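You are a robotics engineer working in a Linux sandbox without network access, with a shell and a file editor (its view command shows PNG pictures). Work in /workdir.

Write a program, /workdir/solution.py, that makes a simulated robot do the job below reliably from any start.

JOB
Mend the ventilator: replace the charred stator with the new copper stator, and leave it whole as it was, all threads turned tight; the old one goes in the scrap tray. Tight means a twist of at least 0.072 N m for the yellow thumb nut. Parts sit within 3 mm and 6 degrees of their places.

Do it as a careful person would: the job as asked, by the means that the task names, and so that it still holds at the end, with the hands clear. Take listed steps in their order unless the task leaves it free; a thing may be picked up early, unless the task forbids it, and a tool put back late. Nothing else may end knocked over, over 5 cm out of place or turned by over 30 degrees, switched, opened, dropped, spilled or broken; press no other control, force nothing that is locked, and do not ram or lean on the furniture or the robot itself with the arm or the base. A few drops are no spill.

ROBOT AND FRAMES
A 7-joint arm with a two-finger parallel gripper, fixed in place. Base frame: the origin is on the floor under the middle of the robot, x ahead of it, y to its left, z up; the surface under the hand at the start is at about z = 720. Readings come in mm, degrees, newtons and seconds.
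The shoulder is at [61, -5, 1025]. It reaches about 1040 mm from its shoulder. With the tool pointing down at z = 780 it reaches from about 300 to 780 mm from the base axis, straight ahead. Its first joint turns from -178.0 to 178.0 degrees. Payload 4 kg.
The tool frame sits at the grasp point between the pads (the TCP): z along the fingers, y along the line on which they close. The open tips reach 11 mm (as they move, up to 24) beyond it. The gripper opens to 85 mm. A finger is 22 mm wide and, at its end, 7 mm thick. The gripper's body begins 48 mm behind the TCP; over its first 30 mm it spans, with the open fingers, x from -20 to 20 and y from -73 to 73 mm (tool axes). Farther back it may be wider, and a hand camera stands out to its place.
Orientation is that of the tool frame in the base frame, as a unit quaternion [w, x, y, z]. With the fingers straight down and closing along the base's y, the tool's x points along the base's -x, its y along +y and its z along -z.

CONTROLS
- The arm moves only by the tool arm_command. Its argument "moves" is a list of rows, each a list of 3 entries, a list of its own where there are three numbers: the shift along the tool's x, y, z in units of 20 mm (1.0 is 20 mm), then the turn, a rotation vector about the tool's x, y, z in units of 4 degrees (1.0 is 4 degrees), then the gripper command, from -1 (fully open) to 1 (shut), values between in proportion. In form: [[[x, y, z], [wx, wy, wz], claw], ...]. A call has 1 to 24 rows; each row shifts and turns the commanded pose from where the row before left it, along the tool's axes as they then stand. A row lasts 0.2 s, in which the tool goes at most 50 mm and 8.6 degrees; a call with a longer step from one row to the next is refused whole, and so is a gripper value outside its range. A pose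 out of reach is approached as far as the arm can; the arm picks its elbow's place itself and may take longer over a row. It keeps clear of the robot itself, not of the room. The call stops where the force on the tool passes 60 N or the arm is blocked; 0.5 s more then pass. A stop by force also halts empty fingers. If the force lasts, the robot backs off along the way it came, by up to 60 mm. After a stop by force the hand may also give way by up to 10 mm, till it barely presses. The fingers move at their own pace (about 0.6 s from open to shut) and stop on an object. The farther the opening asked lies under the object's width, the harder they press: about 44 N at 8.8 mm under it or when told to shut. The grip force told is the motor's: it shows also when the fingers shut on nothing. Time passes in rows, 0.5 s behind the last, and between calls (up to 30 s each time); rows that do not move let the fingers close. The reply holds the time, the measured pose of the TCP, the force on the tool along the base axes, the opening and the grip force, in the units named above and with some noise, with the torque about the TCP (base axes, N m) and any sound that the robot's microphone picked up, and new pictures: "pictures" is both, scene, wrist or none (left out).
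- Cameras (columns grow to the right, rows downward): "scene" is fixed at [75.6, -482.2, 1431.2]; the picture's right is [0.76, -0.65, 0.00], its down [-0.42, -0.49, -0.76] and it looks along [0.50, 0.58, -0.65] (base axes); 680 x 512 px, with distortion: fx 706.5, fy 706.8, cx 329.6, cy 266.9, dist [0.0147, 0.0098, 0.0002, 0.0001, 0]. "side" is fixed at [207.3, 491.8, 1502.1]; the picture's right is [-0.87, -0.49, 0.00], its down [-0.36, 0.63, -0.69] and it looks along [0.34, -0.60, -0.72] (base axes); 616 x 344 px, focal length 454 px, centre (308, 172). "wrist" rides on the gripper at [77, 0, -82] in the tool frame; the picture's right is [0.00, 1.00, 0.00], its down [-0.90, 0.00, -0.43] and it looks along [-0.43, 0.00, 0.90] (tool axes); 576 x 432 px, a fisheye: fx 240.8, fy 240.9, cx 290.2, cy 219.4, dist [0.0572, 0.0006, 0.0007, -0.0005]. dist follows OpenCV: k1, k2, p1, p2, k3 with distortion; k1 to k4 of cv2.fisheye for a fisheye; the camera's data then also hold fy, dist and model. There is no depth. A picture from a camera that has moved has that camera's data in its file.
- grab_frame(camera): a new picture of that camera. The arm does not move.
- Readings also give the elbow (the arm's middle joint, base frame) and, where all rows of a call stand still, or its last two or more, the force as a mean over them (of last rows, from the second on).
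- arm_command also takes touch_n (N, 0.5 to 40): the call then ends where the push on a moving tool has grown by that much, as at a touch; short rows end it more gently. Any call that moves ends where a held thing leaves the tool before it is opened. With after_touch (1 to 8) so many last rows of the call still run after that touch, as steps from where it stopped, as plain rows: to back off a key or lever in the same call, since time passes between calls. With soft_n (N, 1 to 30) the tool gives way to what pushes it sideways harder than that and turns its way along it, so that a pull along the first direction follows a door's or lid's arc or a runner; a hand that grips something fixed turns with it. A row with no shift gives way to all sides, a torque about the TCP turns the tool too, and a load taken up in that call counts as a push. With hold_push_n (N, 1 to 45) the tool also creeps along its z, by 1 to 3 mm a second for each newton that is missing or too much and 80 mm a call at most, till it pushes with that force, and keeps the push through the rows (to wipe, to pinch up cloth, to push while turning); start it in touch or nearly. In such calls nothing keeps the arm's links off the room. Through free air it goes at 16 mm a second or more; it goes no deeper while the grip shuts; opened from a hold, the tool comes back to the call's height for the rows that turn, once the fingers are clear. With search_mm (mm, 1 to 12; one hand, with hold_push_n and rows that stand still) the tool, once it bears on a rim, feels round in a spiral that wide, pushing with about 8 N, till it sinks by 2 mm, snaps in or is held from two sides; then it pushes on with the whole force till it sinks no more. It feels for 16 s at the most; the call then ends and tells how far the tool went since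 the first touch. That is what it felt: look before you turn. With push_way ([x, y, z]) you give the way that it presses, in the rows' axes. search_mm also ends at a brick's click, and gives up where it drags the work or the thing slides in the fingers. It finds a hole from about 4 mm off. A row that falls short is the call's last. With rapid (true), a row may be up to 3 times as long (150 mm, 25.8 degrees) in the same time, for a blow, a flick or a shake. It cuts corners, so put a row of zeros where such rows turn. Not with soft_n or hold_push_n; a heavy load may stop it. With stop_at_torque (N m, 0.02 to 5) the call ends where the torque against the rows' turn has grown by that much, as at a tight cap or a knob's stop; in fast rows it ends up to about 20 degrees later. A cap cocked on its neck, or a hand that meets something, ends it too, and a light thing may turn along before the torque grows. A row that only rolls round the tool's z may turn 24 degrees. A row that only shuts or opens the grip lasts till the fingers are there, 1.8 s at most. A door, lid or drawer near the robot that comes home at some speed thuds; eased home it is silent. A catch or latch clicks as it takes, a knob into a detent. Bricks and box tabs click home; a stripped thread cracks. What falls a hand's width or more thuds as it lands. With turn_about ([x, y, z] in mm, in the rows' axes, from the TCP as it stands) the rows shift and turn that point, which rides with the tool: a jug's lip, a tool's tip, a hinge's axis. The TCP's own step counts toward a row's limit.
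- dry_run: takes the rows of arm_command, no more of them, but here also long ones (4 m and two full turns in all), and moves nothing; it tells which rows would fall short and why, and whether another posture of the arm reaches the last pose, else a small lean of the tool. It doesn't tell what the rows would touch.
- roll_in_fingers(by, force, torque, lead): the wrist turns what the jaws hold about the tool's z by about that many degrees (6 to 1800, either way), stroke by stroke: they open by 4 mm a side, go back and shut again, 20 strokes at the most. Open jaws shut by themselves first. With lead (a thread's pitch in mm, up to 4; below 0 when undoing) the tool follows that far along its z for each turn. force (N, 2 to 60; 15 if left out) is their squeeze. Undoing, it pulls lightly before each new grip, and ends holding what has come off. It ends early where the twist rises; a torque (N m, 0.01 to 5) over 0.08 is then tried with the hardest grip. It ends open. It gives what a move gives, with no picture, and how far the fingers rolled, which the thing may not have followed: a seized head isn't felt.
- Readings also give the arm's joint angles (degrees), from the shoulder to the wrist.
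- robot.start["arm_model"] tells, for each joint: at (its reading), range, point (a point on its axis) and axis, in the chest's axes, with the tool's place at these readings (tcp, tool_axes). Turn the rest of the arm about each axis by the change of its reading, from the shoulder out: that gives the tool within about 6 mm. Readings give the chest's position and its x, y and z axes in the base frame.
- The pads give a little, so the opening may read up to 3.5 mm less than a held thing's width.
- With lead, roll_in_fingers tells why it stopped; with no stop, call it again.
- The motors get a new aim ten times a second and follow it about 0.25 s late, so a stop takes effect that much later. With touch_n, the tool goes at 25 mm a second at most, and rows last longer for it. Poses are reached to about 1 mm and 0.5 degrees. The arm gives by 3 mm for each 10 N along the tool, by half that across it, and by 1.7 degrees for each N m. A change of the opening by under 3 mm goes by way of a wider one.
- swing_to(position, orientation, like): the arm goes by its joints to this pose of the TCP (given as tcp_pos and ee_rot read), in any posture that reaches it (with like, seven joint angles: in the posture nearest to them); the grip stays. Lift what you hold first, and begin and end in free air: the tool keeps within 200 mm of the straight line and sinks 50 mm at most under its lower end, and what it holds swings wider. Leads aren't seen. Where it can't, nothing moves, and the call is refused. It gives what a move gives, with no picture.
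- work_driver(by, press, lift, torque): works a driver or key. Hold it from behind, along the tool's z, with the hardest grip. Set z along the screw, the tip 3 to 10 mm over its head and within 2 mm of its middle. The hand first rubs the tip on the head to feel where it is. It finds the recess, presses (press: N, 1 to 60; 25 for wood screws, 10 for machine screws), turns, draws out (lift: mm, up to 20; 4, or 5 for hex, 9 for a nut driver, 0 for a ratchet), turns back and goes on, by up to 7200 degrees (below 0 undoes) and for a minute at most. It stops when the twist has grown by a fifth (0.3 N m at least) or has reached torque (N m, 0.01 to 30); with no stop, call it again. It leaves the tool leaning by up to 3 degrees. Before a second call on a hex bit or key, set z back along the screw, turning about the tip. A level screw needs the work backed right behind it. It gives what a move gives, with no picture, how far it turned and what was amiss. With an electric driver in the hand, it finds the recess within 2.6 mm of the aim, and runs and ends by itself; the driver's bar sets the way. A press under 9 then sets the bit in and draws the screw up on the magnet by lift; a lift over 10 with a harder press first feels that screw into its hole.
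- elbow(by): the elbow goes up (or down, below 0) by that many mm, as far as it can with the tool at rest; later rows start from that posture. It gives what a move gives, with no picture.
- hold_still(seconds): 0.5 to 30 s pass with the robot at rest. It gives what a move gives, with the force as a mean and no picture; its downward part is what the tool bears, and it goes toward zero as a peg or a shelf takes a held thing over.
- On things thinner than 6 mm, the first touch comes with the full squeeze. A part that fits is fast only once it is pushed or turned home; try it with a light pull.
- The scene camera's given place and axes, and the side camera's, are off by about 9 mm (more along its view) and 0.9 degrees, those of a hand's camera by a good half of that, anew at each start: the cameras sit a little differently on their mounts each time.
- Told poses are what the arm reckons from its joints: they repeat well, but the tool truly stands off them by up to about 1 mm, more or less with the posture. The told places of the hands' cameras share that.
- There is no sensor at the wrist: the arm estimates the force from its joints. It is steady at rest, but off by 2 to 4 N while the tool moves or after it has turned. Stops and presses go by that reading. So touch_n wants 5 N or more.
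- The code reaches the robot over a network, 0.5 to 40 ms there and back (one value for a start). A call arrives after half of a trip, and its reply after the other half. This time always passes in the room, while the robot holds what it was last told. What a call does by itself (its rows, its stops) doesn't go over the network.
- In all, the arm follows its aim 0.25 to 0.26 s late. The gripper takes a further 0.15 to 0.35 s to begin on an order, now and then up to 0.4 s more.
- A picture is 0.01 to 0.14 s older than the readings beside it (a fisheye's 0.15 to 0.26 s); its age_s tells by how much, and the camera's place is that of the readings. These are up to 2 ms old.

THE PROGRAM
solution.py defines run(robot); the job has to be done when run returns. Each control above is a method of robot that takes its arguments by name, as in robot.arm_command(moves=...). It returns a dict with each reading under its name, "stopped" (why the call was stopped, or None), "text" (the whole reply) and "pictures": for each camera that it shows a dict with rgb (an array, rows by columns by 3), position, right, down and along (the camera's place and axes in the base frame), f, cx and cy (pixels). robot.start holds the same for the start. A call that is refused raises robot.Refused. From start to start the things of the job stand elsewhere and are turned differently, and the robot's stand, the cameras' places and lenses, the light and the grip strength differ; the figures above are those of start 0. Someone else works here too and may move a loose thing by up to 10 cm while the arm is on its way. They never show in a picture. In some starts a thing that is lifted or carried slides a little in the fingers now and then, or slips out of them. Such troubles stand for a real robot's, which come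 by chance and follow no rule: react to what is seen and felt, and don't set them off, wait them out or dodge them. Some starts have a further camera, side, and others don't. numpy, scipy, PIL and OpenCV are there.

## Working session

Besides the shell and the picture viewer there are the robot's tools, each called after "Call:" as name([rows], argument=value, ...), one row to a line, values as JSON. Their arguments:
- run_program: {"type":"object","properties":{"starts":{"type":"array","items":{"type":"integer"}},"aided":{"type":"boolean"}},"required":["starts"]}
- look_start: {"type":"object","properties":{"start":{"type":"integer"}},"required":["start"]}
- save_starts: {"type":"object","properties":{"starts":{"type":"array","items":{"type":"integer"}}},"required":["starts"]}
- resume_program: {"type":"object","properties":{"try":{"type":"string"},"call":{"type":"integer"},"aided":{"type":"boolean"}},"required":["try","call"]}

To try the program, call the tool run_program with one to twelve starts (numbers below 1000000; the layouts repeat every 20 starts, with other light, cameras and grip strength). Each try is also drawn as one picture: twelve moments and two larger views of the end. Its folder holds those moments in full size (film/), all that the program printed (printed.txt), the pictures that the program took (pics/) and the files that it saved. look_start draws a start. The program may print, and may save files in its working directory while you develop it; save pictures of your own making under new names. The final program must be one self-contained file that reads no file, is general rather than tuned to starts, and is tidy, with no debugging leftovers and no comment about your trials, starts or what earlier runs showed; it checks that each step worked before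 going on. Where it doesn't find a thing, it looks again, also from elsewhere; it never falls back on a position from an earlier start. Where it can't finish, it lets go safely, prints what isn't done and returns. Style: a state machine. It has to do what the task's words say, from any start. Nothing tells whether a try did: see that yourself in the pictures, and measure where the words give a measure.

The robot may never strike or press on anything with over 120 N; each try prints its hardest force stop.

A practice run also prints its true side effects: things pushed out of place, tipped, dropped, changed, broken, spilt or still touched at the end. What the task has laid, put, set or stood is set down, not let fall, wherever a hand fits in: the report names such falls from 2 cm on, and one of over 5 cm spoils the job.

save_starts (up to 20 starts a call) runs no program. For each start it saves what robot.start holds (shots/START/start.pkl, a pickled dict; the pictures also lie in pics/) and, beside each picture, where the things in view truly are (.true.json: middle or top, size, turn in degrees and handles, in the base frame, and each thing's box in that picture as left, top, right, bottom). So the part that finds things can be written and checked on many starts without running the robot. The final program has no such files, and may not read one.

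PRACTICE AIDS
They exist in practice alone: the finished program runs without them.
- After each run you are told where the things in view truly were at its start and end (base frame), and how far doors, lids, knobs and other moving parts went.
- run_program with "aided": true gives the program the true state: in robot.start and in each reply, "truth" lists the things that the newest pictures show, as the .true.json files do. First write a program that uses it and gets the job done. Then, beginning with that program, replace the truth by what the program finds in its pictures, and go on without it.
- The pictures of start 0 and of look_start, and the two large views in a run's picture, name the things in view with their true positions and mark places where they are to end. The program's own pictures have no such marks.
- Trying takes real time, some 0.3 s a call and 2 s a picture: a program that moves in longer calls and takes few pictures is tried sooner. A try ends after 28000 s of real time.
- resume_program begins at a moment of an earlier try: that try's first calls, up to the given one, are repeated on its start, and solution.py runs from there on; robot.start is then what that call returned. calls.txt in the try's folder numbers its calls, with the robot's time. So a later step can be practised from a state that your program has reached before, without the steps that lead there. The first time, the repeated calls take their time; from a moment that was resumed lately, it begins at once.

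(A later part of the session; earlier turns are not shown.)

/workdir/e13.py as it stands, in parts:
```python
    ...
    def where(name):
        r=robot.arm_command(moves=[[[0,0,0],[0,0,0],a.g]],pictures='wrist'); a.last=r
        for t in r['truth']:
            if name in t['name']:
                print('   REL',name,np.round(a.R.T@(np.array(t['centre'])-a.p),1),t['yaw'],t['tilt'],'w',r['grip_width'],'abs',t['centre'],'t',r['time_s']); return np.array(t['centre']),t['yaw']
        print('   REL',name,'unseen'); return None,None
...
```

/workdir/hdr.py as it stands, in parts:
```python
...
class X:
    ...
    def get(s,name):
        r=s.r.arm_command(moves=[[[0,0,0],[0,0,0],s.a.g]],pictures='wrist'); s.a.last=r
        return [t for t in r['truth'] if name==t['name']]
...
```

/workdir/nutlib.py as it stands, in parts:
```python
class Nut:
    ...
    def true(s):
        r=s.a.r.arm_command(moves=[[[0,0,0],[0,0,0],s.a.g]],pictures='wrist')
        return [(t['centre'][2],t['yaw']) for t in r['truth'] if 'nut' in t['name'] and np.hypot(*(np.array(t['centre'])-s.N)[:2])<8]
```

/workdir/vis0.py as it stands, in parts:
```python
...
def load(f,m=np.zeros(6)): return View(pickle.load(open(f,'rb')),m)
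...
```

View /workdir/v/a.png

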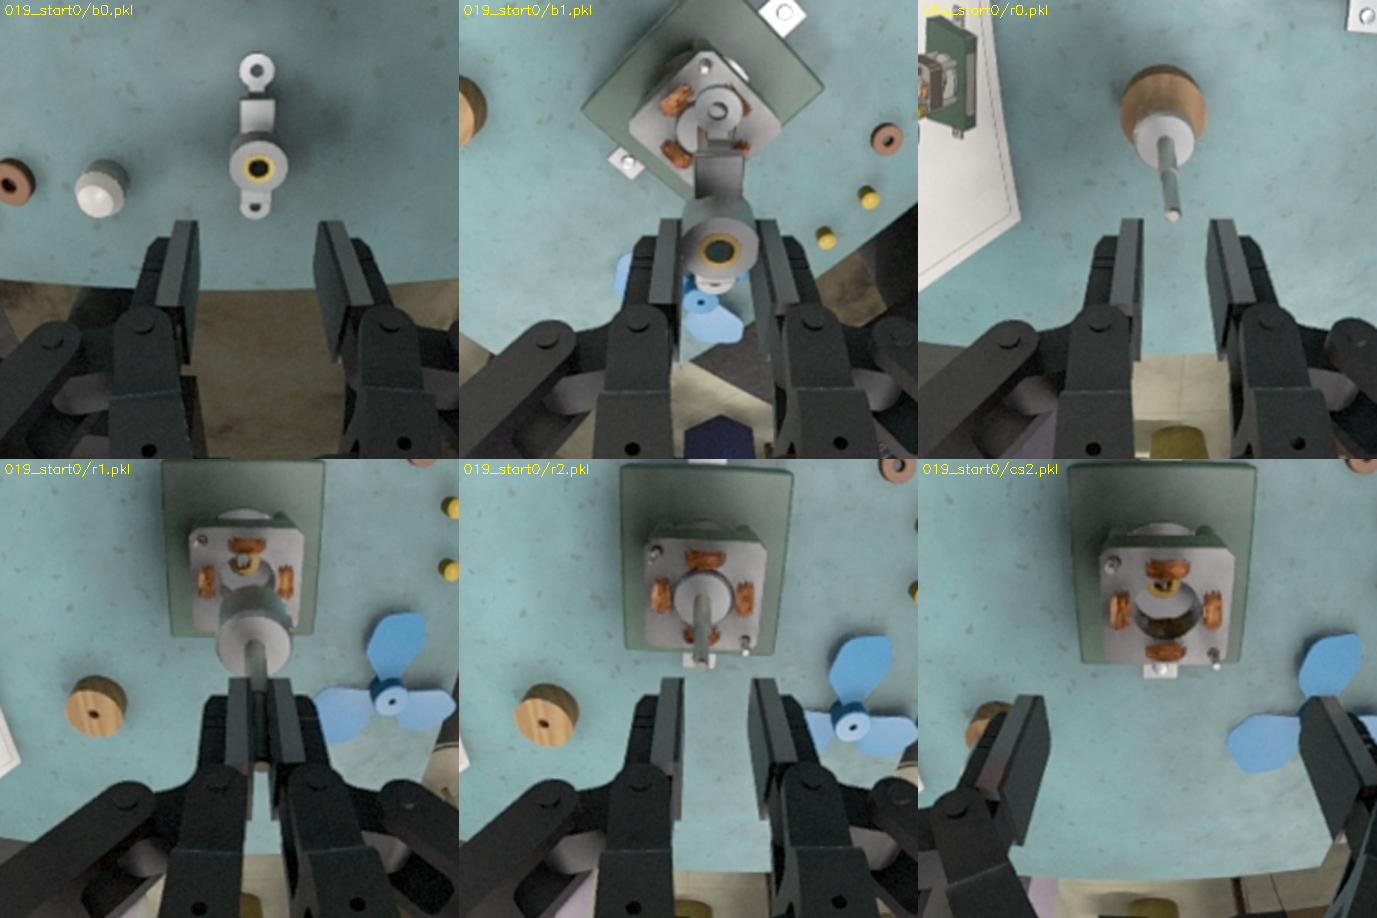

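```bash
cd /workdir
python3 - <<'EOF'
import json,glob,numpy as np
for s in range(20):
    T={}
    for f in glob.glob(f'shots/{s}/**/*.true.json',recursive=True):
        d=json.load(open(f)); d=d if isinstance(d,list) else d.get('things',d)
        for t in d: T[t['name']]=t
    C=np.array(T['white nose cap']['centre'])
    f=lambda n:(tuple(int(v) for v in (np.array(T[n].get('centre'))-C)[:2]),T[n]['yaw']) if n in T else None
    print(s,C[:2],f('copper stator'),f('rotor rest'),f('scrap tray'),f('ventilator leaflet'))
print(T['copper stator'],T['ventilator leaflet'])
EOF
```

```text
0 [500.  15.] ((81, 226), -89.0) None ((140, -230), -90.0) None
1 [450.  65.] ((84, 241), -83.0) ((120, 130), -90.0) ((132, 28), 93.0) ((314, 0), -90.0)
2 [500.  15.] ((169, 253), 4.0) None None None
3 [500. 115.] ((68, 254), 47.0) ((120, 130), -90.0) ((140, -230), -90.0) ((314, 0), -90.0)
4 [450.  65.] ((109, 227), 173.0) ((120, 130), -90.0) None None
5 [500.  15.] ((220, 271), -131.0) ((120, 130), -90.0) None None
6 [450. -85.] ((264, 269), -114.0) ((120, 130), -90.0) None ((314, 0), -90.0)
7 [450.  15.] ((160, 245), -132.0) ((120, 130), -90.0) None None
8 [450.  65.] ((136, 258), 121.0) None ((140, -230), -90.0) None
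9 [450. -35.] ((40, 155), 109.0) ((120, 130), -90.0) None ((314, 0), -90.0)
10 [550. 115.] ((-8, 204), 148.0) None None None
11 [450. -35.] ((107, 307), 91.0) None None None
12 [550. -85.] ((65, 273), -12.0) None ((140, -230), -90.0) None
13 [600.  65.] ((8, -146), -122.0) ((120, 130), -90.0) None None
14 [450.  15.] ((-73, 125), -147.0) ((120, 130), -90.0) None None
15 [450. -85.] ((-47, 207), -92.0) None None None
16 [500. 115.] ((-52, 232), 175.0) None ((140, -230), -90.0) None
17 [550.  65.] ((25, 247), -119.0) None None None
18 [500. -35.] ((-41, 179), -110.0) None ((140, -230), -90.0) None
19 [450.  15.] ((86, 291), -103.0) None ((140, -230), -90.0) NoneTraceback (most recent call last):
  File "<stdin>", line 10, in <module>
KeyError: 'ventilator leaflet'
```

```bash
cd /workdir; mkdir -p src; cat > src/arm.py <<'EOF'
# ---------------------------------------------------------------- the arm

FINGERS_DOWN = np.diag([-1.0, 1.0, -1.0])
STILL = [0.0, 0.0, 0.0]


class Setback(Exception):
    """A step did not work out; the state machine decides what comes next."""


class Dropped(Setback):
    """The part is no longer between the fingers."""


def spin(degrees):
    return Rotation.from_euler("z", degrees, degrees=True).as_matrix()


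def attitude(yaw, pitch=0.0):
    """Tool axes: fingers down, tipped by pitch about the closing line, then turned by yaw."""
    return spin(yaw) @ Rotation.from_euler("y", -pitch, degrees=True).as_matrix() @ FINGERS_DOWN


def wrap(angle, period=360.0):
    return (angle + period / 2) % period - period / 2


def heading(vector):
    return np.degrees(np.arctan2(vector[1], vector[0]))


def tip_reach(width):
    """How far the finger tips stand beyond the TCP at an opening."""
    return np.sqrt(57.5 ** 2 - (width / 2 - 5.5) ** 2) - 33.0


def claw_for(width):
    return float(np.clip(1 - width / 42.5, -1, 1))


class Arm:
    """Turns absolute poses into the robot's relative rows."""

    def __init__(self, robot):
        self.robot = robot
        self.reply = robot.start
        self.claw = claw_for(self.width)
        self.yaw = 180.0
        self.resync()

    @property
    def pos(self):
        return np.array(self.reply["tcp_pos"], float)

    @property
    def axes(self):
        return Rotation.from_quat(np.roll(self.reply["ee_rot"], -1)).as_matrix()

    @property
    def width(self):
        return self.reply["grip_width"]

    @property
    def squeeze(self):
        return self.reply["grasp_force"]

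    def resync(self):
        """After a stop the commanded pose is the measured one."""
        self.aim, self.aim_axes = self.pos, self.axes
        self.yaw += wrap(heading(self.aim_axes[:, 1]) - 90 - self.yaw)
        level = spin(-self.yaw) @ self.aim_axes[:, 2]
        self.pitch = np.degrees(np.arctan2(level[0], -level[2]))

    def send(self, rows, **options):
        """Runs rows; returns True if a touch or the push controller ended them."""
        for first in range(0, len(rows), 24):
            self.reply = self.robot.arm_command(moves=rows[first:first + 24], **options)
            why = self.reply["stopped"] or ""
            if why or "hold_push_n" in options or "out of reach" in self.reply["text"]:
                self.resync()
                if "left the tool" in why:
                    raise Dropped("it slipped out of the fingers")
                if not {"touch_n", "hold_push_n"} & set(options):
                    raise Setback("the arm was stopped: " + (why or "out of reach"))
                return True
        return False

    def move(self, pos=None, yaw=None, pitch=0.0, width=None, step=40.0, rest=0, **options):
        """Goes in a straight line. The yaw is not wrapped, so the wrist never winds up."""
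        pos = self.aim if pos is None else np.asarray(pos, float)
        yaw = self.yaw if yaw is None else yaw
        if width is not None:
            self.claw = claw_for(width)
        turn = np.hypot(yaw - self.yaw, pitch - self.pitch)
        count = int(max(1, np.ceil(np.linalg.norm(pos - self.aim) / step), np.ceil(turn / 7.5)))
        shift, axes, rows = (pos - self.aim) / count, self.aim_axes, []
        for share in np.arange(1, count + 1) / count:
            ahead = attitude(self.yaw + share * (yaw - self.yaw), self.pitch + share * (pitch - self.pitch))
            roll = Rotation.from_matrix(axes.T @ ahead).as_rotvec(degrees=True)
            rows.append([(axes.T @ shift / 20).tolist(), (roll / 4).tolist(), self.claw])
            axes = ahead
        self.aim, self.aim_axes, self.yaw, self.pitch = pos, axes, yaw, pitch
        return self.send(rows + [[STILL, STILL, self.claw]] * rest, **options)

    def to_height(self, z, **options):
        return self.move([self.aim[0], self.aim[1], z], pitch=self.pitch, **options)

    def touch_down(self, z, force=6.0):
        """Sinks towards z; returns True if something was met on the way."""
        return self.to_height(z, step=3.0, touch_n=force)

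    def grip(self, width):
        self.claw = claw_for(width)
        self.send([[STILL, STILL, self.claw]] * 2)

    def feel_around(self, radius):
        """Bears down lightly and spirals until the held part sinks in."""
        self.send([[STILL, STILL, self.claw]] * 2, hold_push_n=8, search_mm=radius)

    def swing(self, pos):
        """Takes up the working posture: elbow up, wrist in the middle of its range."""
        self.reply = self.robot.swing_to(position=list(map(float, pos)), orientation=[0, 0.7071, -0.7071, 0],
                                         like=[0, 20, 0, 85, 0, 75, -90])
        self.yaw = 90.0
        self.resync()

    def turn_rows(self, angle, claw, per_row=23.9):
        count = int(np.ceil(abs(angle) / per_row))
        return [[STILL, [0.0, 0.0, -angle / count / 4], claw]] * count

    def turn_about(self, lever, angle, rest=0):
        """Turns about an upright axis that lies lever mm along the tool's x."""
        pivot = self.aim + lever * self.aim_axes[:, 0]
        self.yaw += angle
        self.aim_axes = spin(angle) @ self.aim_axes
        self.aim = pivot - lever * self.aim_axes[:, 0]
        self.send(self.turn_rows(angle, self.claw) + [[STILL, STILL, self.claw]] * rest,
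                  turn_about=[lever, 0, 0], rapid=True)

    def strokes(self, lever, angle, count, shut, clear):
        """Grips, turns about that axis, lets go and turns back, count times."""
        shut, self.claw = claw_for(shut), claw_for(clear)
        stroke = ([[STILL, STILL, shut]] + self.turn_rows(angle, shut)
                  + [[STILL, STILL, self.claw]] + self.turn_rows(-angle, self.claw))
        per_call = 24 // len(stroke)
        for done in range(0, count, per_call):
            self.send(stroke * min(per_call, count - done), turn_about=[lever, 0, 0], rapid=True)
EOF
cat > src/collect.py <<'EOF'
import pickle, json
np.set_printoptions(suppress=True, precision=1)
T0=720.
NAMES=dict(cap='white nose cap',impeller='blue impeller',collar='brown oil collar',nut='yellow thumb nut',bridge='bearing bridge',rotor='small rotor',old='charred stator',new='copper stator',rest='rotor rest',tray='scrap tray',leaflet='ventilator leaflet')
#        h, r, seat, grip, width, entry
PARTS=dict(cap=(21,12,126,27,23,132),impeller=(22,72,104,38,30,132),collar=(8,12,94,25.5,24,132),nut=(15,7,72,31,13,80),bridge=(26,40,68,40,22,121),rotor=(105,15,27,103,6,68),old=(38,40,38,32,58,73),new=(38,40,38,32,58,73))
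def hand(w):
    return np.array([(0,s*(w/2+4),11.5,-tip_reach(w)) for s in(1,-1)]+[(0,s*(w/2+14),14,10) for s in(1,-1)]+[(0,s*53,21,35) for s in(1,-1)]+[(0,s*25,21,48) for s in(1,-1)]+[(0,0,46,78),(77,0,30,55),(55,0,48,130)])
class Job:
    def __init__(s,robot):
        s.r=robot; s.a=Arm(robot); s.f=open('detail.txt','w'); s.n=0; s.known={}; s.where={}; s.out=[]
        s.upd(robot.start['truth']); s.C=np.array(s.known['cap'][0]['centre'][:2]+[0]); s.gf=40
        orig=s.a.send
        def send(rows,**o):
            try: return orig(rows,**o)
            finally:
                r=s.a.reply; h=[l for l in r['text'].split('\n') if 'heard' in l or 'went since' in l]
                print(f"   t={r['time_s']:.0f} n={len(rows)} p={s.a.pos} err={s.a.pos-s.a.aim} yaw={s.a.yaw:.0f} F={r['force']} w={r['grip_width']} gf={r['grasp_force']} j={r['joint angles']}",list(o),(r['stopped'] or '')[:60],h,file=s.f,flush=True)
        s.a.send=send
    def say(s,*x,loud=False):
        print(*x,file=s.f,flush=True)
        if loud: print(f"t={s.a.reply['time_s']:.0f}",*x)
    def upd(s,tr):
        for k,n in NAMES.items():
            l=[t for t in tr if t['name']==n]
            if l: s.known[k]=l
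    def pic(s,tag,cam='wrist'):
        r=s.r.grab_frame(camera=cam); a=s.a
        d=dict(r['pictures'][cam]); d.update(tcp=a.reply['tcp_pos'],q=a.reply['ee_rot'],truth=r.get('truth'),w=a.width)
        d['rgb']=cv2.imencode('.png',d['rgb'])[1]
        pickle.dump(d,open(f'{s.n:03d}_{tag}.pkl','wb')); s.n+=1; s.upd(r['truth']); s.say('PIC',s.n-1,tag)
    def origin(s,k,near=None):
        l=s.known[k]; t=min(l,key=lambda t:np.linalg.norm(np.array(t['centre'][:2])-near[:2])) if near is not None else l[0]
        p=np.array(t['centre'],float); p[2]=t['foot_top_z'][0]
        if k=='impeller': p+=spin(t['yaw']+90)@[0,10.7,0]
        return p,t['yaw'],t['tilt']
    def discs(s,skip=None,blades=False):
        C=s.C; D=[(C[0],C[1],75,T0+28),(C[0],C[1],45,T0+100),(C[0],C[1],12,T0+147)]
        if blades: D.append((C[0],C[1],72,T0+126))
        for k,r,h in (('rest',24,120),('tray',80,45),('new',41,38)):
            if k!=skip and k in s.known: D.append((*s.known[k][0]['centre'][:2],r,T0+h))
        for k,p in s.where.items():
            if k!=skip: D.append((p[0],p[1],PARTS[k.rstrip('01')][1],T0+PARTS[k.rstrip('01')][0]))
        L=s.known['leaflet'][0]
        for u in np.arange(-90,91,15):
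            for v in np.arange(-202,203,15): D.append((*(np.array(L['centre'])+spin(L['yaw']+90)@[u,v,0])[:2],10,T0+min(265,2.75*(105-abs(u)))))
        return np.array(D)
    def clear(s,p,yaw,w,D):
        H=hand(w); xy=p[:2]+H[:,:2]@attitude(yaw)[:2,:2].T
        d=np.linalg.norm(xy[:,None]-D[None,:,:2],axis=2)-H[:,2,None]-D[None,:,2]
        return np.maximum(d,p[2]+H[:,3,None]-D[None,:,3]).min()
    def spot(s,k,yaw0):
        h,r,seat,grip,w,entry=PARTS[k]; D=s.discs(blades=k=='cap'); best=None
        N=np.array(s.known['new'][0]['centre'][:2])
        for dx in range(-150,160,10):
            for dy in range(-300,301,10):
                p=s.C+[dx,dy,T0+grip]
                if dx-r*0.7<-165 or np.hypot(*p[:2])<335 or np.linalg.norm(p[:2]-N)<r+85: continue
                c=(np.linalg.norm(D[:,:2]-p[:2],axis=1)-D[:,2]).min()-r
                if c<28: continue
                for yaw in (yaw0,yaw0-45,yaw0+45,yaw0+90,yaw0-90):
                    cost=np.hypot(dx,dy)+0.2*abs(yaw-yaw0)
                    if 40<=yaw<=330 and (best is None or cost<best[0]) and s.clear(p,yaw,w+18,D)>15: best=(cost,p,yaw)
        return best[1]-[0,0,grip],best[2]
    def travel(s,p,yaw,low=None,**kw):
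        a=s.a; z=max(p[2],low or T0+180)
        if a.aim[2]<z-0.5: a.to_height(z,step=25)
        a.move([p[0],p[1],max(z,a.aim[2]) if abs(a.aim[2]-z)<1 else z],yaw,**kw)
        if p[2]<z-0.5: a.to_height(p[2],rest=kw.get('rest',0))
    def held(s,k,tag):
        s.pic(tag); p,y,t=s.origin(k,s.a.pos); o=s.a.axes.T@(p-s.a.pos)
        if np.linalg.norm(o-s.o)>2.2: s.say('SLIDE',k,tag,o-s.o,'tilt',t,'w',s.a.width,loud=True)
        if s.a.width<2: raise Dropped('empty')
        s.o=o; return y
    def grasp(s,k,p,yaw,tag,lever=0):
        a=s.a; h,r,seat,grip,w,entry=PARTS[k]
        for _ in range(3):
            s.travel(p+[0,0,grip+45]-lever*attitude(yaw)[:,0],yaw,width=min(85,w+18),rest=2); s.pic(tag+'_see')
            q,y,t=s.origin(k,p)
            if t>10: raise Setback(f'{k} tilted {t}')
            if np.linalg.norm(q-p)<4: break
            s.say('MOVED',k,q-p,loud=True); p=q
        if np.linalg.norm(q[:2]-s.C[:2])<3: q[:2]=s.C[:2]
        a.move(q+[0,0,grip+12]-lever*attitude(yaw)[:,0]); a.touch_down(q[2]+grip,8); a.grip(0); s.gf=a.squeeze
        s.o=a.axes.T@(q-a.pos); s.pic(tag+'_grip'); return y
    def down(s,k,p,tag,entry,tol=2.0):
        """p: origin goal. returns True if seated"""
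        a=s.a
        for attempt in range(3):
            s.held(k,tag+'_held')
            goal=p-a.aim_axes@s.o
            a.move(goal+[0,0,entry-p[2]+8],step=15)
            for tries in range(4):
                a.move([goal[0],goal[1],goal[2]-3],step=3,touch_n=6)
                e=a.pos-goal; s.say('DOWN',k,tag,attempt,tries,e)
                if e[2]<tol: return True
                s.say('search',k,tag,e,loud=True); a.feel_around(4)
                if a.pos[2]-goal[2]<tol: return True
                if a.pos[2]-goal[2]>e[2]-2: break
            a.move(goal+[0,0,entry-p[2]+14],s.yaw,step=15,rest=2)
        raise Setback('no way in: '+k)
    def let_go(s,k,tag):
        a=s.a; a.grip(min(85,PARTS[k][4]+16)); a.to_height(a.aim[2]+45,step=20,rest=2); s.pic(tag+'_after')
    def carry(s,k,p,yaw,entry):
        a=s.a; s.yaw=yaw
        low=max(T0+180 if k not in('old','new') else 0,T0+{'rotor':85,'old':95,'new':95}.get(k,147)+s.o[2])
        s.travel(np.array([p[0],p[1],entry+14+s.o[2]]),yaw,low=low,rest=2)
    def guarded(s,k,f,name):
        for i in range(4):
            try: return f(i)
            except Dropped:
                a=s.a; at=a.pos; a.grip(60); a.to_height(max(a.aim[2],T0+200),rest=2); s.pic(name+'_drop'); s.pic(name+'_dropscene','scene')
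                p,y,t=s.origin(k,at); s.say('DROP',name,'tcp',at-s.C,'now',p-s.C,y,t,loud=True)
                s.last=p
        raise Setback('drops')
    def remove(s,k,yaw,name=None,start=None):
        name=name or k; a=s.a; h,r,seat,grip,w,entry=PARTS[k]; s.last=s.C+[0,0,T0+seat]
        def f(i):
            if start and i==0: start()
            elif k=='nut' and s.last[2]>T0+20: raise Setback('nut on the fan')
            else: s.grasp(k,s.last,yaw,name+'_off')
            a.to_height(max(a.aim[2]+20,T0+entry+14+s.o[2]),step=15,rest=2); s.held(k,name+'_up')
            if k=='bridge' and s.origin('rotor')[0][2]>T0+32: raise Setback('rotor came along')
            if k=='rotor': p,y,e=s.origin('rest')[0]+[0,0,13],90,T0+22
            elif k=='old': p,y,e=s.origin('tray')[0]*[1,1,0]+[0,0,T0+4],yaw,T0+28
            else: (p,y),e=s.spot(k,yaw),T0+2
            s.carry(k,p,y,e)
            if k in('rotor','old'):
                s.pic(name+'_goal'); q=s.origin({'rotor':'rest','old':'tray'}[k])[0]
                if np.linalg.norm(q[:2]-p[:2])>4: s.say('MOVED goal',k,q-p,loud=True); p[:2]=q[:2]; s.carry(k,p,y,e+20)
            s.down(k,p,name+'_park',e,tol=3); s.let_go(k,name+'_park')
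            if k not in('rotor','old'): s.where[name]=p
            s.parked[name]=(p,y)
        s.guarded(k,f,name)
    def fit(s,k,yaw,name=None,at=None,then=None,lever=0):
        name=name or k; a=s.a; h,r,seat,grip,w,entry=PARTS[k]; at=s.C if at is None else at
        s.last,y0=s.parked[name]
        def f(i):
            y1=y0; yaw1=yaw
            if k=='new':
                s.travel(s.C+[0,120,T0+230],90,rest=2); s.pic('new_find'); s.last,yt,_=s.origin('new'); D=s.discs('new')
                y1=max([y for y in (yt%90+90*j for j in range(5)) if 40<=y<=340],key=lambda y:min(25,s.clear(s.last+[0,0,32],y,76,D))-0.02*abs(y-150))
                if s.last[0]>s.C[0]+150: s.travel(np.array([s.C[0]+120,s.last[1],T0+200]),y1)
            yp=s.grasp(k,s.last,y1,name+'_on',lever)
            if k=='new':
                yaw1=(y1+(-90-yp)-45)%180+45
                if s.last[0]>s.C[0]+150: s.travel(np.array([s.C[0]+120,s.last[1],T0+140]),y1,low=T0+140)
            if k=='bridge': yaw1=(y1+(-90-yp)-45)%180+45
            if k=='impeller': yaw1=(y1+(-90-yp)-45)%120+45
            p=at*[1,1,0]+[0,0,T0+seat+(5 if k=='nut' else 6 if k=='cap' else 0)]
            s.carry(k,p,yaw1,T0+entry); s.down(k,p-[0,0,3 if k=='cap' else 0],name+'_fit',T0+entry,tol=1.8)
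            s.where.pop(name,None)
            if then: then()
            s.let_go(k,name+'_fit'); s.say('FIT',name,s.origin(k,p)[0]-s.C,s.origin(k,p)[1:])
        s.guarded(k,f,name)
    def pinch(s,F): return max(0,12.9-8.8*F/s.gmax)
    def at_nut(s,N,yaw,lever,z,**kw): s.a.move(N+[0,0,z]-lever*attitude(yaw)[:,0],yaw,**kw)
    def nut_top(s,N,y0):
        a=s.a; s.at_nut(N,y0,4,T0+122,width=0,rest=2); a.touch_down(T0+105,5); z=a.pos[2]; a.to_height(T0+122); return z
    def probe(s,lever,sign,F):
        a=s.a; a.grip(s.pinch(F)); W=[(a.width,a.squeeze,a.reply['wrist_torque'][2])]
        for _ in range(3): a.turn_about(lever,10*sign); W.append((a.width,a.squeeze,a.reply['wrist_torque'][2]))
        a.grip(20); a.turn_about(lever,-30*sign); return W
    def nutstate(s,N):
        r=s.r.grab_frame(camera='wrist'); s.upd(r['truth']); return s.origin('nut',N)
    def unscrew(s,N,y0,name):
        a=s.a; s.travel(N+[0,0,T0+150],y0,width=30,rest=2); s.pic(name+'_see')
        top=s.nut_top(N,y0); s.tops[name]=top; dz=top-(T0+87+24.2); s.say('TOP',name,top,loud=True); dz=float(np.clip(dz,-2,2))
        s.at_nut(N,y0-15,6,T0+122,width=21,rest=1); a.to_height(T0+102+dz,step=10)
        for _ in range(2): s.say('LOOSEN',name,s.probe(6,1,26),s.nutstate(N)[1])
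        s.at_nut(N,y0-27,7.5,T0+102+dz); a.strokes(7.5,54,18,s.pinch(15),20)
        a.to_height(T0+108+dz); s.at_nut(N,y0-47,4,T0+108+dz); a.strokes(4,94,10,s.pinch(15),20)
        for k in range(14):
            a.grip(s.pinch(19)); a.turn_about(4,94); z0=a.pos[2]; F0=a.reply['force'][2]; a.to_height(T0+110.5+dz,rest=2)
            s.say('PULL',k,round(a.pos[2]-z0,1),round(a.reply['force'][2]-F0,1),a.width)
            if a.pos[2]-z0>1.5: break
            a.to_height(T0+108+dz); a.grip(20); a.turn_about(4,-94)
        s.say('FREE after',k,loud=True); a.grip(0); s.o=np.array([4,0,31.])
    def screw(s,N,y0,name):
        a=s.a; dz=float(np.clip(s.tops[name]-(T0+87+24.2),-2,2))
        a.grip(s.pinch(22)); a.to_height(a.aim[2]-1); a.turn_about(s.o[0],-80); z0=a.pos[2]; F0=a.reply['force'][2]
        a.to_height(z0+2.5,rest=2); s.say('CAUGHT',name,round(a.pos[2]-z0,1),round(a.reply['force'][2]-F0,1),loud=True); a.to_height(z0); a.grip(20)
        s.at_nut(N,y0+47,4,T0+108+dz); a.strokes(4,-94,12,s.pinch(15),20)
        s.at_nut(N,y0+27,7.5,T0+108+dz); a.to_height(T0+102+dz); a.strokes(7.5,-54,15,s.pinch(15),20)
        for k in range(7):
            s.at_nut(N,y0+15,6,T0+102+dz); W=s.probe(6,-1,15); s.say('RUN',name,k,W,s.nutstate(N))
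            if np.ptp([w[0] for w in W])>0.45: break
            s.at_nut(N,y0+27,7.5,T0+102+dz); a.strokes(7.5,-54,3,s.pinch(15),20)
        s.at_nut(N,y0+15,6,T0+102+dz)
        for j in range(3): s.say('TIGHT',name,s.probe(6,-1,24),s.nutstate(N))
        a.to_height(T0+122); s.say('SEAT',name,k,round(s.nut_top(N,y0)-s.tops[name],1),loud=True)
    def push_cap(s):
        a=s.a
        for F in (10,18): a.move(a.aim-[0,0,8],step=1.5,touch_n=F); s.say('CAP',F,a.pos[2]+0-s.o[2],[l for l in a.reply['text'].split('\n') if 'heard' in l],loud=True)
    def run(s):
        a=s.a; C=s.C; s.parked={}; s.tops={}
        a.swing(C+[0,0,990])
        for k,(dx,dy,yaw,z) in enumerate([(0,-110,90,990),(0,150,90,950),(-30,100,180,950),(-30,-100,180,950),(-20,-30,270,950)]):
            a.move(C+[dx,dy,z],yaw,rest=2); s.pic('survey')
        s.remove('cap',180); s.gmax=s.gf; s.say('gmax',s.gmax,loud=True)
        s.remove('impeller',135); s.remove('collar',135)
        nuts=[('nut0',C+[-23,23,0],135),('nut1',C+[23,-23,0],315)]
        for name,N,y0 in nuts: s.remove('nut',y0,name,start=lambda:s.unscrew(N,y0,name))
        s.remove('bridge',135); s.remove('rotor',90); s.remove('old',90)
        s.parked['new']=(s.origin('new')[0],90)
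        s.fit('new',90); s.known.pop('new'); s.known['new']=[dict(centre=[0,0,0])]; s.fit('rotor',90); s.fit('bridge',135)
        for name,N,y0 in nuts: s.fit('nut',y0+40,name,at=N,then=lambda:s.screw(N,y0,name),lever=4)
        s.fit('collar',135); s.fit('impeller',135); s.fit('cap',180,then=s.push_cap)
        a.move(C+[-30,0,960],180,rest=2); s.pic('end')
def run(robot):
    j=Job(robot)
    try: j.run(); print('ALL DONE')
    except Setback as e: print('GAVE UP',e); j.pic('fail'); j.pic('failscene','scene')
EOF
cat > src/head.py <<'EOF'
import cv2
import numpy as np
from scipy.spatial.transform import Rotation

EOF
cat src/head.py src/arm.py src/collect.py > solution.py; python3 -c "import solution"
```

```text
(no output)
```

Call:
run_program(starts=[2,6,8], aided=true)

```text
start 2: the program ran to its end; ended at 926 s after 559 calls; force stops 0; side effects: none; picture: runs/020_start2/film.png
truly, at the start (base frame, mm): copper stator middle [669.0, 268.0, 739.0], turned 4.0 degrees; small rotor middle [500.0, 15.0, 799.0], turned -90.0 degrees; bearing bridge middle [500.0, 15.0, 801.0], turned -90.0 degrees; brown oil collar middle [500.0, 15.0, 818.0], turned -90.0 degrees; blue impeller middle [500.0, 4.0, 835.0], turned -90.0 degrees; yellow thumb nut middle [523.0, -8.0, 799.0], turned -90.0 degrees; yellow thumb nut middle [477.0, 38.0, 799.0], turned -90.0 degrees; white nose cap middle [500.0, 15.0, 857.0], turned -90.0 degrees; charred stator middle [500.0, 15.0, 777.0], turned -90.0 degrees; scrap top [640.0, -215.0, 724.0], turned -90.0 degrees
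truly, at the end (base frame, mm): copper stator middle [499.0, 15.0, 777.0], turned -90.0 degrees; small rotor middle [500.0, 15.0, 799.0], turned -91.0 degrees; bearing bridge middle [500.0, 16.0, 801.0], turned -90.0 degrees; brown oil collar middle [500.0, 15.0, 818.0], turned -90.0 degrees; blue impeller middle [500.0, 4.0, 835.0], turned -90.0 degrees; yellow thumb nut middle [523.0, -8.0, 799.0], turned -112.0 degrees; yellow thumb nut middle [477.0, 38.0, 799.0], turned -112.0 degrees; white nose cap middle [500.0, 15.0, 857.0], turned -90.0 degrees; charred stator middle [640.0, -215.0, 743.0], turned -90.0 degrees; scrap top [640.0, -215.0, 724.0], turned -90.0 degrees; rotor rest middle [618.0, 144.0, 731.0], turned -91.0 degrees; scrap tray middle [640.0, -215.0, 734.0], turned -90.0 degrees; ventilator leaflet middle [814.0, 15.0, 853.0], turned -90.0 degrees
t=34 gmax 38.8
t=78 TOP nut0 830.9
t=203 FREE after 3
t=230 TOP nut1 830.8
t=358 FREE after 3
t=531 CAUGHT nut0 0.0 -9.5
t=682 SEAT nut0 2 0.0
t=710 CAUGHT nut1 0.0 -5.4
t=858 SEAT nut1 2 -0.1
t=920 CAP 10 845.8001287985833 ['heard: snap']
t=922 CAP 18 845.7001287985833 []
ALL DONE

start 6: the program ran to its end; ended at 952 s after 559 calls; force stops 0; side effects: none; picture: runs/020_start6/film.png
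truly, at the start (base frame, mm): copper stator middle [714.0, 184.0, 739.0], turned -114.0 degrees; small rotor middle [450.0, -85.0, 799.0], turned -90.0 degrees; bearing bridge middle [450.0, -85.0, 801.0], turned -90.0 degrees; blue impeller middle [450.0, -96.0, 835.0], turned -90.0 degrees; yellow thumb nut middle [427.0, -62.0, 799.0], turned -90.0 degrees; white nose cap middle [450.0, -85.0, 857.0], turned -90.0 degrees; charred stator middle [450.0, -85.0, 777.0], turned -90.0 degrees; scrap top [590.0, -315.0, 724.0], turned -90.0 degrees; rotor rest middle [570.0, 45.0, 731.0], turned -90.0 degrees; ventilator leaflet middle [764.0, -85.0, 853.0], turned -90.0 degrees
truly, at the end (base frame, mm): copper stator middle [451.0, -85.0, 777.0], turned 90.0 degrees; small rotor middle [450.0, -85.0, 799.0], turned -90.0 degrees; bearing bridge middle [450.0, -85.0, 801.0], turned -90.0 degrees; blue impeller middle [450.0, -95.0, 835.0], turned -90.0 degrees; yellow thumb nut middle [473.0, -108.0, 799.0], turned -124.0 degrees; yellow thumb nut middle [427.0, -62.0, 799.0], turned -78.0 degrees; white nose cap middle [450.0, -85.0, 857.0], turned -90.0 degrees; charred stator middle [590.0, -315.0, 743.0], turned -90.0 degrees; scrap top [590.0, -315.0, 724.0], turned -90.0 degrees; rotor rest middle [568.0, 44.0, 731.0], turned -90.0 degrees; scrap tray middle [590.0, -315.0, 734.0], turned -90.0 degrees; ventilator leaflet middle [764.0, -85.0, 853.0], turned -90.0 degrees
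t=44 gmax 38.4
t=89 TOP nut0 830.6
t=220 FREE after 3
t=248 TOP nut1 830.7
t=376 FREE after 3
t=554 CAUGHT nut0 0.1 -8.6
t=705 SEAT nut0 2 -0.1
t=732 CAUGHT nut1 0.0 -8.0
t=882 SEAT nut1 2 -0.1
t=946 CAP 10 845.7982910290525 ['heard: snap']
t=948 CAP 18 845.7982910290525 []
ALL DONE

start 8: the program ran to its end; ended at 510 s after 332 calls; force stops 0; side effects: none; picture: runs/020_start8/film.png
truly, at the start (base frame, mm): copper stator middle [586.0, 323.0, 739.0], turned 121.0 degrees; small rotor middle [450.0, 65.0, 799.0], turned -90.0 degrees; bearing bridge middle [450.0, 65.0, 801.0], turned -90.0 degrees; brown oil collar middle [450.0, 65.0, 818.0], turned -90.0 degrees; blue impeller middle [450.0, 54.0, 835.0], turned -90.0 degrees; yellow thumb nut middle [473.0, 42.0, 799.0], turned -90.0 degrees; yellow thumb nut middle [427.0, 88.0, 799.0], turned -90.0 degrees; white nose cap middle [450.0, 65.0, 857.0], turned -90.0 degrees; charred stator middle [450.0, 65.0, 777.0], turned -90.0 degrees; scrap top [590.0, -165.0, 724.0], turned -90.0 degrees; scrap tray middle [590.0, -165.0, 734.0], turned -90.0 degrees
truly, at the end (base frame, mm): copper stator middle [451.0, 65.0, 777.0], turned 90.0 degrees; small rotor middle [450.0, 65.0, 799.0], turned -87.0 degrees; bearing bridge middle [322.0, -38.0, 731.0], turned -73.0 degrees; brown oil collar middle [550.0, 4.0, 724.0], turned -90.0 degrees; blue impeller middle [400.0, 224.0, 731.0], turned -84.0 degrees; yellow thumb nut middle [350.0, 113.0, 727.0], turned -112.0 degrees; yellow thumb nut middle [419.0, -45.0, 727.0], turned -157.0 degrees; white nose cap middle [480.0, -66.0, 730.0], turned -135.0 degrees; charred stator middle [590.0, -166.0, 743.0], turned -90.0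 degrees; scrap top [590.0, -165.0, 724.0], turned -90.0 degrees; scrap tray middle [590.0, -165.0, 734.0], turned -90.0 degrees; rotor rest middle [568.0, 195.0, 731.0], turned -90.0 degrees; ventilator leaflet middle [763.0, 57.0, 853.0], turned -90.0 degrees
t=33 gmax 43.1
t=78 TOP nut0 830.7
t=202 FREE after 3
t=231 TOP nut1 830.8
t=357 FREE after 3
t=387 DROP bridge tcp [ -0.3   1.  896.5] now [  0.   0. 801.] -102.0 0
t=507 DROP bridge tcp [-108.6  -99.4  896.1] now [-128. -103.  689.] -73.0 90
GAVE UP bridge tilted 90
```

```bash
cd /workdir; grep -B7 -A1 "^DROP" runs/020_start8/detail.txt | cut -c1-230; grep -h "^LOOSEN\|^RUN\|^TIGHT\|^PULL\|^DOWN" runs/020_start2/detail.txt | cut -c1-200 | head -52
```

```text
   t=382 n=2 p=[449.4  65.8 828.8] err=[-0.6  0.8  0.8] yaw=135 F=[1.6, 1.4, 0.7] w=22.0 gf=43.1 j=[-2.9, 31.1, -17.4, 113.3, 15.3, 37.8, -69.4] []  []
PIC 29 bridge_off_grip
   t=385 n=7 p=[449.7  66.  896.5] err=[0. 0. 0.] yaw=135 F=[1.9, 2.2, -2.2] w=0.0 gf=34.2 j=[-4.9, 24.0, -19.8, 108.5, 10.9, 49.4, -65.5] [] stopped in row 7: the held thing left the tool; the commande []
   t=386 n=2 p=[449.7  66.  896.5] err=[0. 0. 0.] yaw=135 F=[1.1, 2.0, -2.0] w=60.4 gf=0.0 j=[-4.9, 24.0, -19.8, 108.5, 10.9, 49.4, -65.5] []  []
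   t=387 n=3 p=[449.5  65.7 920.2] err=[-0.2 -0.3  0.2] yaw=135 F=[2.6, 1.9, -3.3] w=60.4 gf=0.0 j=[-5.5, 21.7, -20.2, 106.5, 9.6, 53.5, -64.3] []  []
PIC 30 bridge_drop
PIC 31 bridge_dropscene
DROP bridge tcp [ -0.3   1.  896.5] now [  0.   0. 801.] -102.0 0
   t=389 n=3 p=[450.2  64.9 900.3] err=[ 0.2 -0.1  0.3] yaw=135 F=[1.6, 2.1, -0.3] w=40.4 gf=0.1 j=[-5.5, 23.6, -19.7, 108.2, 10.0, 50.0, -64.2] []  []
--
   t=502 n=2 p=[342.4 -34.6 760.3] err=[ 1.4 -0.6  0.3] yaw=135 F=[0.3, -1.0, -0.7] w=21.2 gf=43.6 j=[-11.7, 33.0, -5.8, 136.8, 16.5, 10.7, -54.0] []  []
PIC 59 bridge_on_grip
   t=504 n=6 p=[341.4 -34.4 896.1] err=[0. 0. 0.] yaw=135 F=[-1.4, -0.2, -1.0] w=0.0 gf=35.0 j=[-22.1, 10.6, -17.1, 127.9, 4.8, 41.5, -42.9] [] stopped in row 6: the held thing left the tool; the commande []
   t=506 n=2 p=[341.4 -34.4 896.1] err=[0. 0. 0.] yaw=135 F=[-0.8, 0.2, -1.4] w=59.6 gf=0.0 j=[-22.1, 10.6, -17.1, 127.9, 4.8, 41.6, -42.9] []  []
   t=507 n=3 p=[341.  -34.3 920.2] err=[-0.4  0.1  0.2] yaw=135 F=[0.8, -0.5, -1.0] w=59.6 gf=0.1 j=[-22.5, 7.7, -17.3, 125.3, 3.5, 47.2, -41.6] []  []
PIC 60 bridge_drop
PIC 61 bridge_dropscene
DROP bridge tcp [-108.6  -99.4  896.1] now [-128. -103.  689.] -73.0 90
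   t=508 n=3 p=[321.7 -37.5 899.7] err=[-0.3  0.5 -0.3] yaw=135 F=[0.7, -0.9, 0.1] w=39.6 gf=0.0 j=[-23.6, 8.0, -16.6, 130.2, 3.1, 42.1, -40.2] []  []
DOWN cap cap_park 0 0 [ 0.6  0.5 -0. ]
DOWN impeller impeller_park 0 0 [ 0.7 -0.  -0.4]
DOWN collar collar_park 0 0 [ 0.1 -0.5 -0.5]
LOOSEN nut0 [(13.6, 28.4, -0.08), (13.6, 28.2, -0.1), (13.6, 28.2, -0.04), (13.6, 27.9, -0.17)] -59.0
LOOSEN nut0 [(14.1, 23.1, -0.04), (14.1, 24.1, -0.01), (14.1, 23.6, -0.1), (14.1, 23.6, -0.12)] -29.0
PULL 0 0.0 -5.8 12.8
PULL 1 0.0 -5.8 12.8
PULL 2 0.1 -6.0 12.8
PULL 3 2.1 -0.9 12.8
DOWN nut nut0_park 0 0 [-0.8  0.3 -0.6]
LOOSEN nut1 [(13.6, 33.4, 0.0), (13.6, 33.1, 0.03), (13.2, 32.9, 0.17), (13.2, 33.2, 0.15)] -56.0
LOOSEN nut1 [(14.1, 24.4, -0.04), (14.1, 24.4, 0.09), (14.1, 24.5, 0.19), (14.1, 24.6, 0.18)] -26.0
PULL 0 0.0 -3.8 12.8
PULL 1 0.0 -4.3 12.8
PULL 2 0.0 -4.8 12.8
PULL 3 1.8 -2.6 12.8
DOWN nut nut1_park 0 0 [ 0.2  0.7 -0.5]
DOWN bridge bridge_park 0 0 [ 0.3 -0.1 -0.9]
DOWN rotor rotor_park 0 0 [ 0.5 -0.6 -0.1]
DOWN old old_park 0 0 [ 0.  -0.   0.1]
DOWN new new_fit 0 0 [-0.3  0.5 -0.5]
DOWN rotor rotor_fit 0 0 [-0.5 -0.6  0.5]
DOWN bridge bridge_fit 0 0 [ 0.3 -0.2  0.5]
DOWN nut nut0_fit 0 0 [ 0.2 -0.2 -0.4]
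RUN nut0 0 [(12.8, 19.0, 0.13), (12.8, 18.9, 0.05), (12.8, 19.6, 0.27), (12.8, 19.3, 0.18)] (array([477.,  38., 793.]), -171.0, 0)
RUN nut0 1 [(12.8, 19.0, 0.15), (12.8, 18.8, 0.14), (12.8, 19.2, 0.16), (12.8, 19.1, 0.11)] (array([477.,  38., 792.]), 8.0, 0)
RUN nut0 2 [(13.6, 19.4, 0.1), (13.2, 18.9, 0.34), (13.6, 20.0, 0.3), (14.1, 20.9, 0.26)] (array([477.,  38., 792.]), -105.0, 0)
TIGHT nut0 [(13.6, 32.1, -0.16), (12.8, 22.9, 0.17), (13.6, 23.5, 0.48), (14.1, 25.1, 0.26)] (array([477.,  38., 792.]), -110.0, 0)
TIGHT nut0 [(13.6, 32.0, 0.06), (13.2, 30.7, 0.25), (13.2, 23.9, 0.18), (14.1, 25.6, 0.26)] (array([477.,  38., 792.]), -112.0, 0)
TIGHT nut0 [(13.6, 33.0, 0.12), (13.2, 23.4, 0.14), (13.2, 23.2, 0.26), (14.1, 25.3, 0.3)] (array([477.,  38., 792.]), -112.0, 0)
DOWN nut nut1_fit 0 0 [-0.6  0.4 -0.5]
RUN nut1 0 [(12.8, 18.6, -0.04), (12.8, 18.9, -0.19), (12.8, 19.0, -0.06), (12.8, 18.9, -0.2)] (array([523.,  -8., 793.]), -172.0, 0)
RUN nut1 1 [(13.2, 18.8, -0.08), (13.2, 19.3, -0.1), (13.2, 19.1, -0.27), (13.2, 18.9, -0.21)] (array([523.,  -8., 792.]), 9.0, 0)
RUN nut1 2 [(13.6, 19.1, -0.13), (12.8, 18.0, 0.01), (13.6, 19.9, -0.02), (14.1, 20.4, -0.12)] (array([523.,  -8., 792.]), -107.0, 0)
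TIGHT nut1 [(13.6, 27.8, -0.37), (12.8, 26.2, -0.11), (13.6, 23.8, -0.14), (14.1, 25.4, 0.01)] (array([523.,  -8., 792.]), -110.0, 0)
TIGHT nut1 [(13.6, 32.6, -0.1), (13.2, 31.0, -0.06), (13.2, 24.1, -0.09), (14.1, 25.7, -0.02)] (array([523.,  -8., 792.]), -111.0, 0)
TIGHT nut1 [(13.6, 26.0, -0.16), (13.2, 24.8, -0.31), (13.2, 25.0, -0.05), (14.1, 26.3, -0.02)] (array([523.,  -8., 792.]), -113.0, 0)
DOWN collar collar_fit 0 0 [-0.6  0.2  0.5]
DOWN impeller impeller_fit 0 0 [ 0.   0.3 -0.2]
DOWN cap cap_fit 0 0 [ 0.2 -0.6 -2.1]
```

View /workdir/runs/020_start8/film.png

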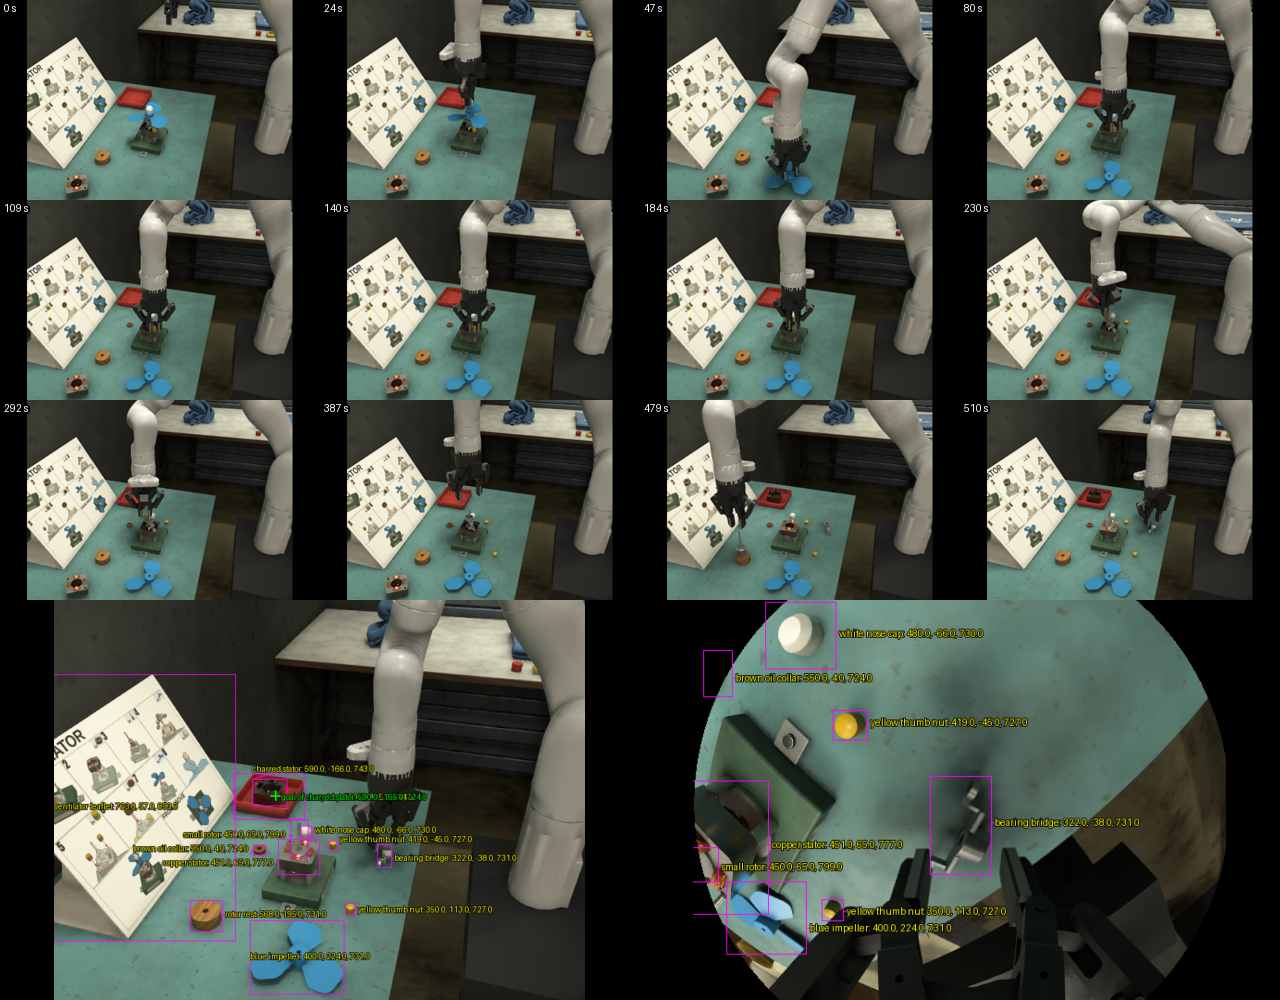

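```bash
cd /workdir
python3 - <<'EOF'
s=open('src/collect.py').read()
s=s.replace("""            yp=s.grasp(k,s.last,y1,name+'_on',lever)
""","""            yp=s.grasp(k,s.last,y1,name+'_on',lever)
            a.to_height(a.aim[2]+60,step=8,rest=2); s.held(k,name+'_lift')
""")
s=s.replace("a.to_height(max(a.aim[2]+20,T0+entry+14+s.o[2]),step=15,rest=2)","a.to_height(max(a.aim[2]+20,T0+entry+14+s.o[2]),step=8,rest=2)")
s=s.replace("s.say('TOP',name,top,loud=True)","s.say('TOP',name,top)").replace("s.say('FREE after',k,loud=True)","s.say('FREE after',k)")
s=s.replace("round(a.reply['force'][2]-F0,1),loud=True)","round(a.reply['force'][2]-F0,1))").replace("if 'heard' in l],loud=True)","if 'heard' in l])").replace("s.say('gmax',s.gmax,loud=True)","s.say('gmax',s.gmax)")
s=s.replace("np.hypot(*p[:2])<335","np.hypot(*p[:2])<365")
s=s.replace("""        if k=='impeller': p+=""","""        if t['tilt']>10: p[2]=t['centre'][2]
        if k=='impeller': p+=""")
open('src/collect.py','w').write(s)
EOF
cat src/head.py src/arm.py src/collect.py > solution.py; python3 -c "import solution"
```

```text
(no output)
```

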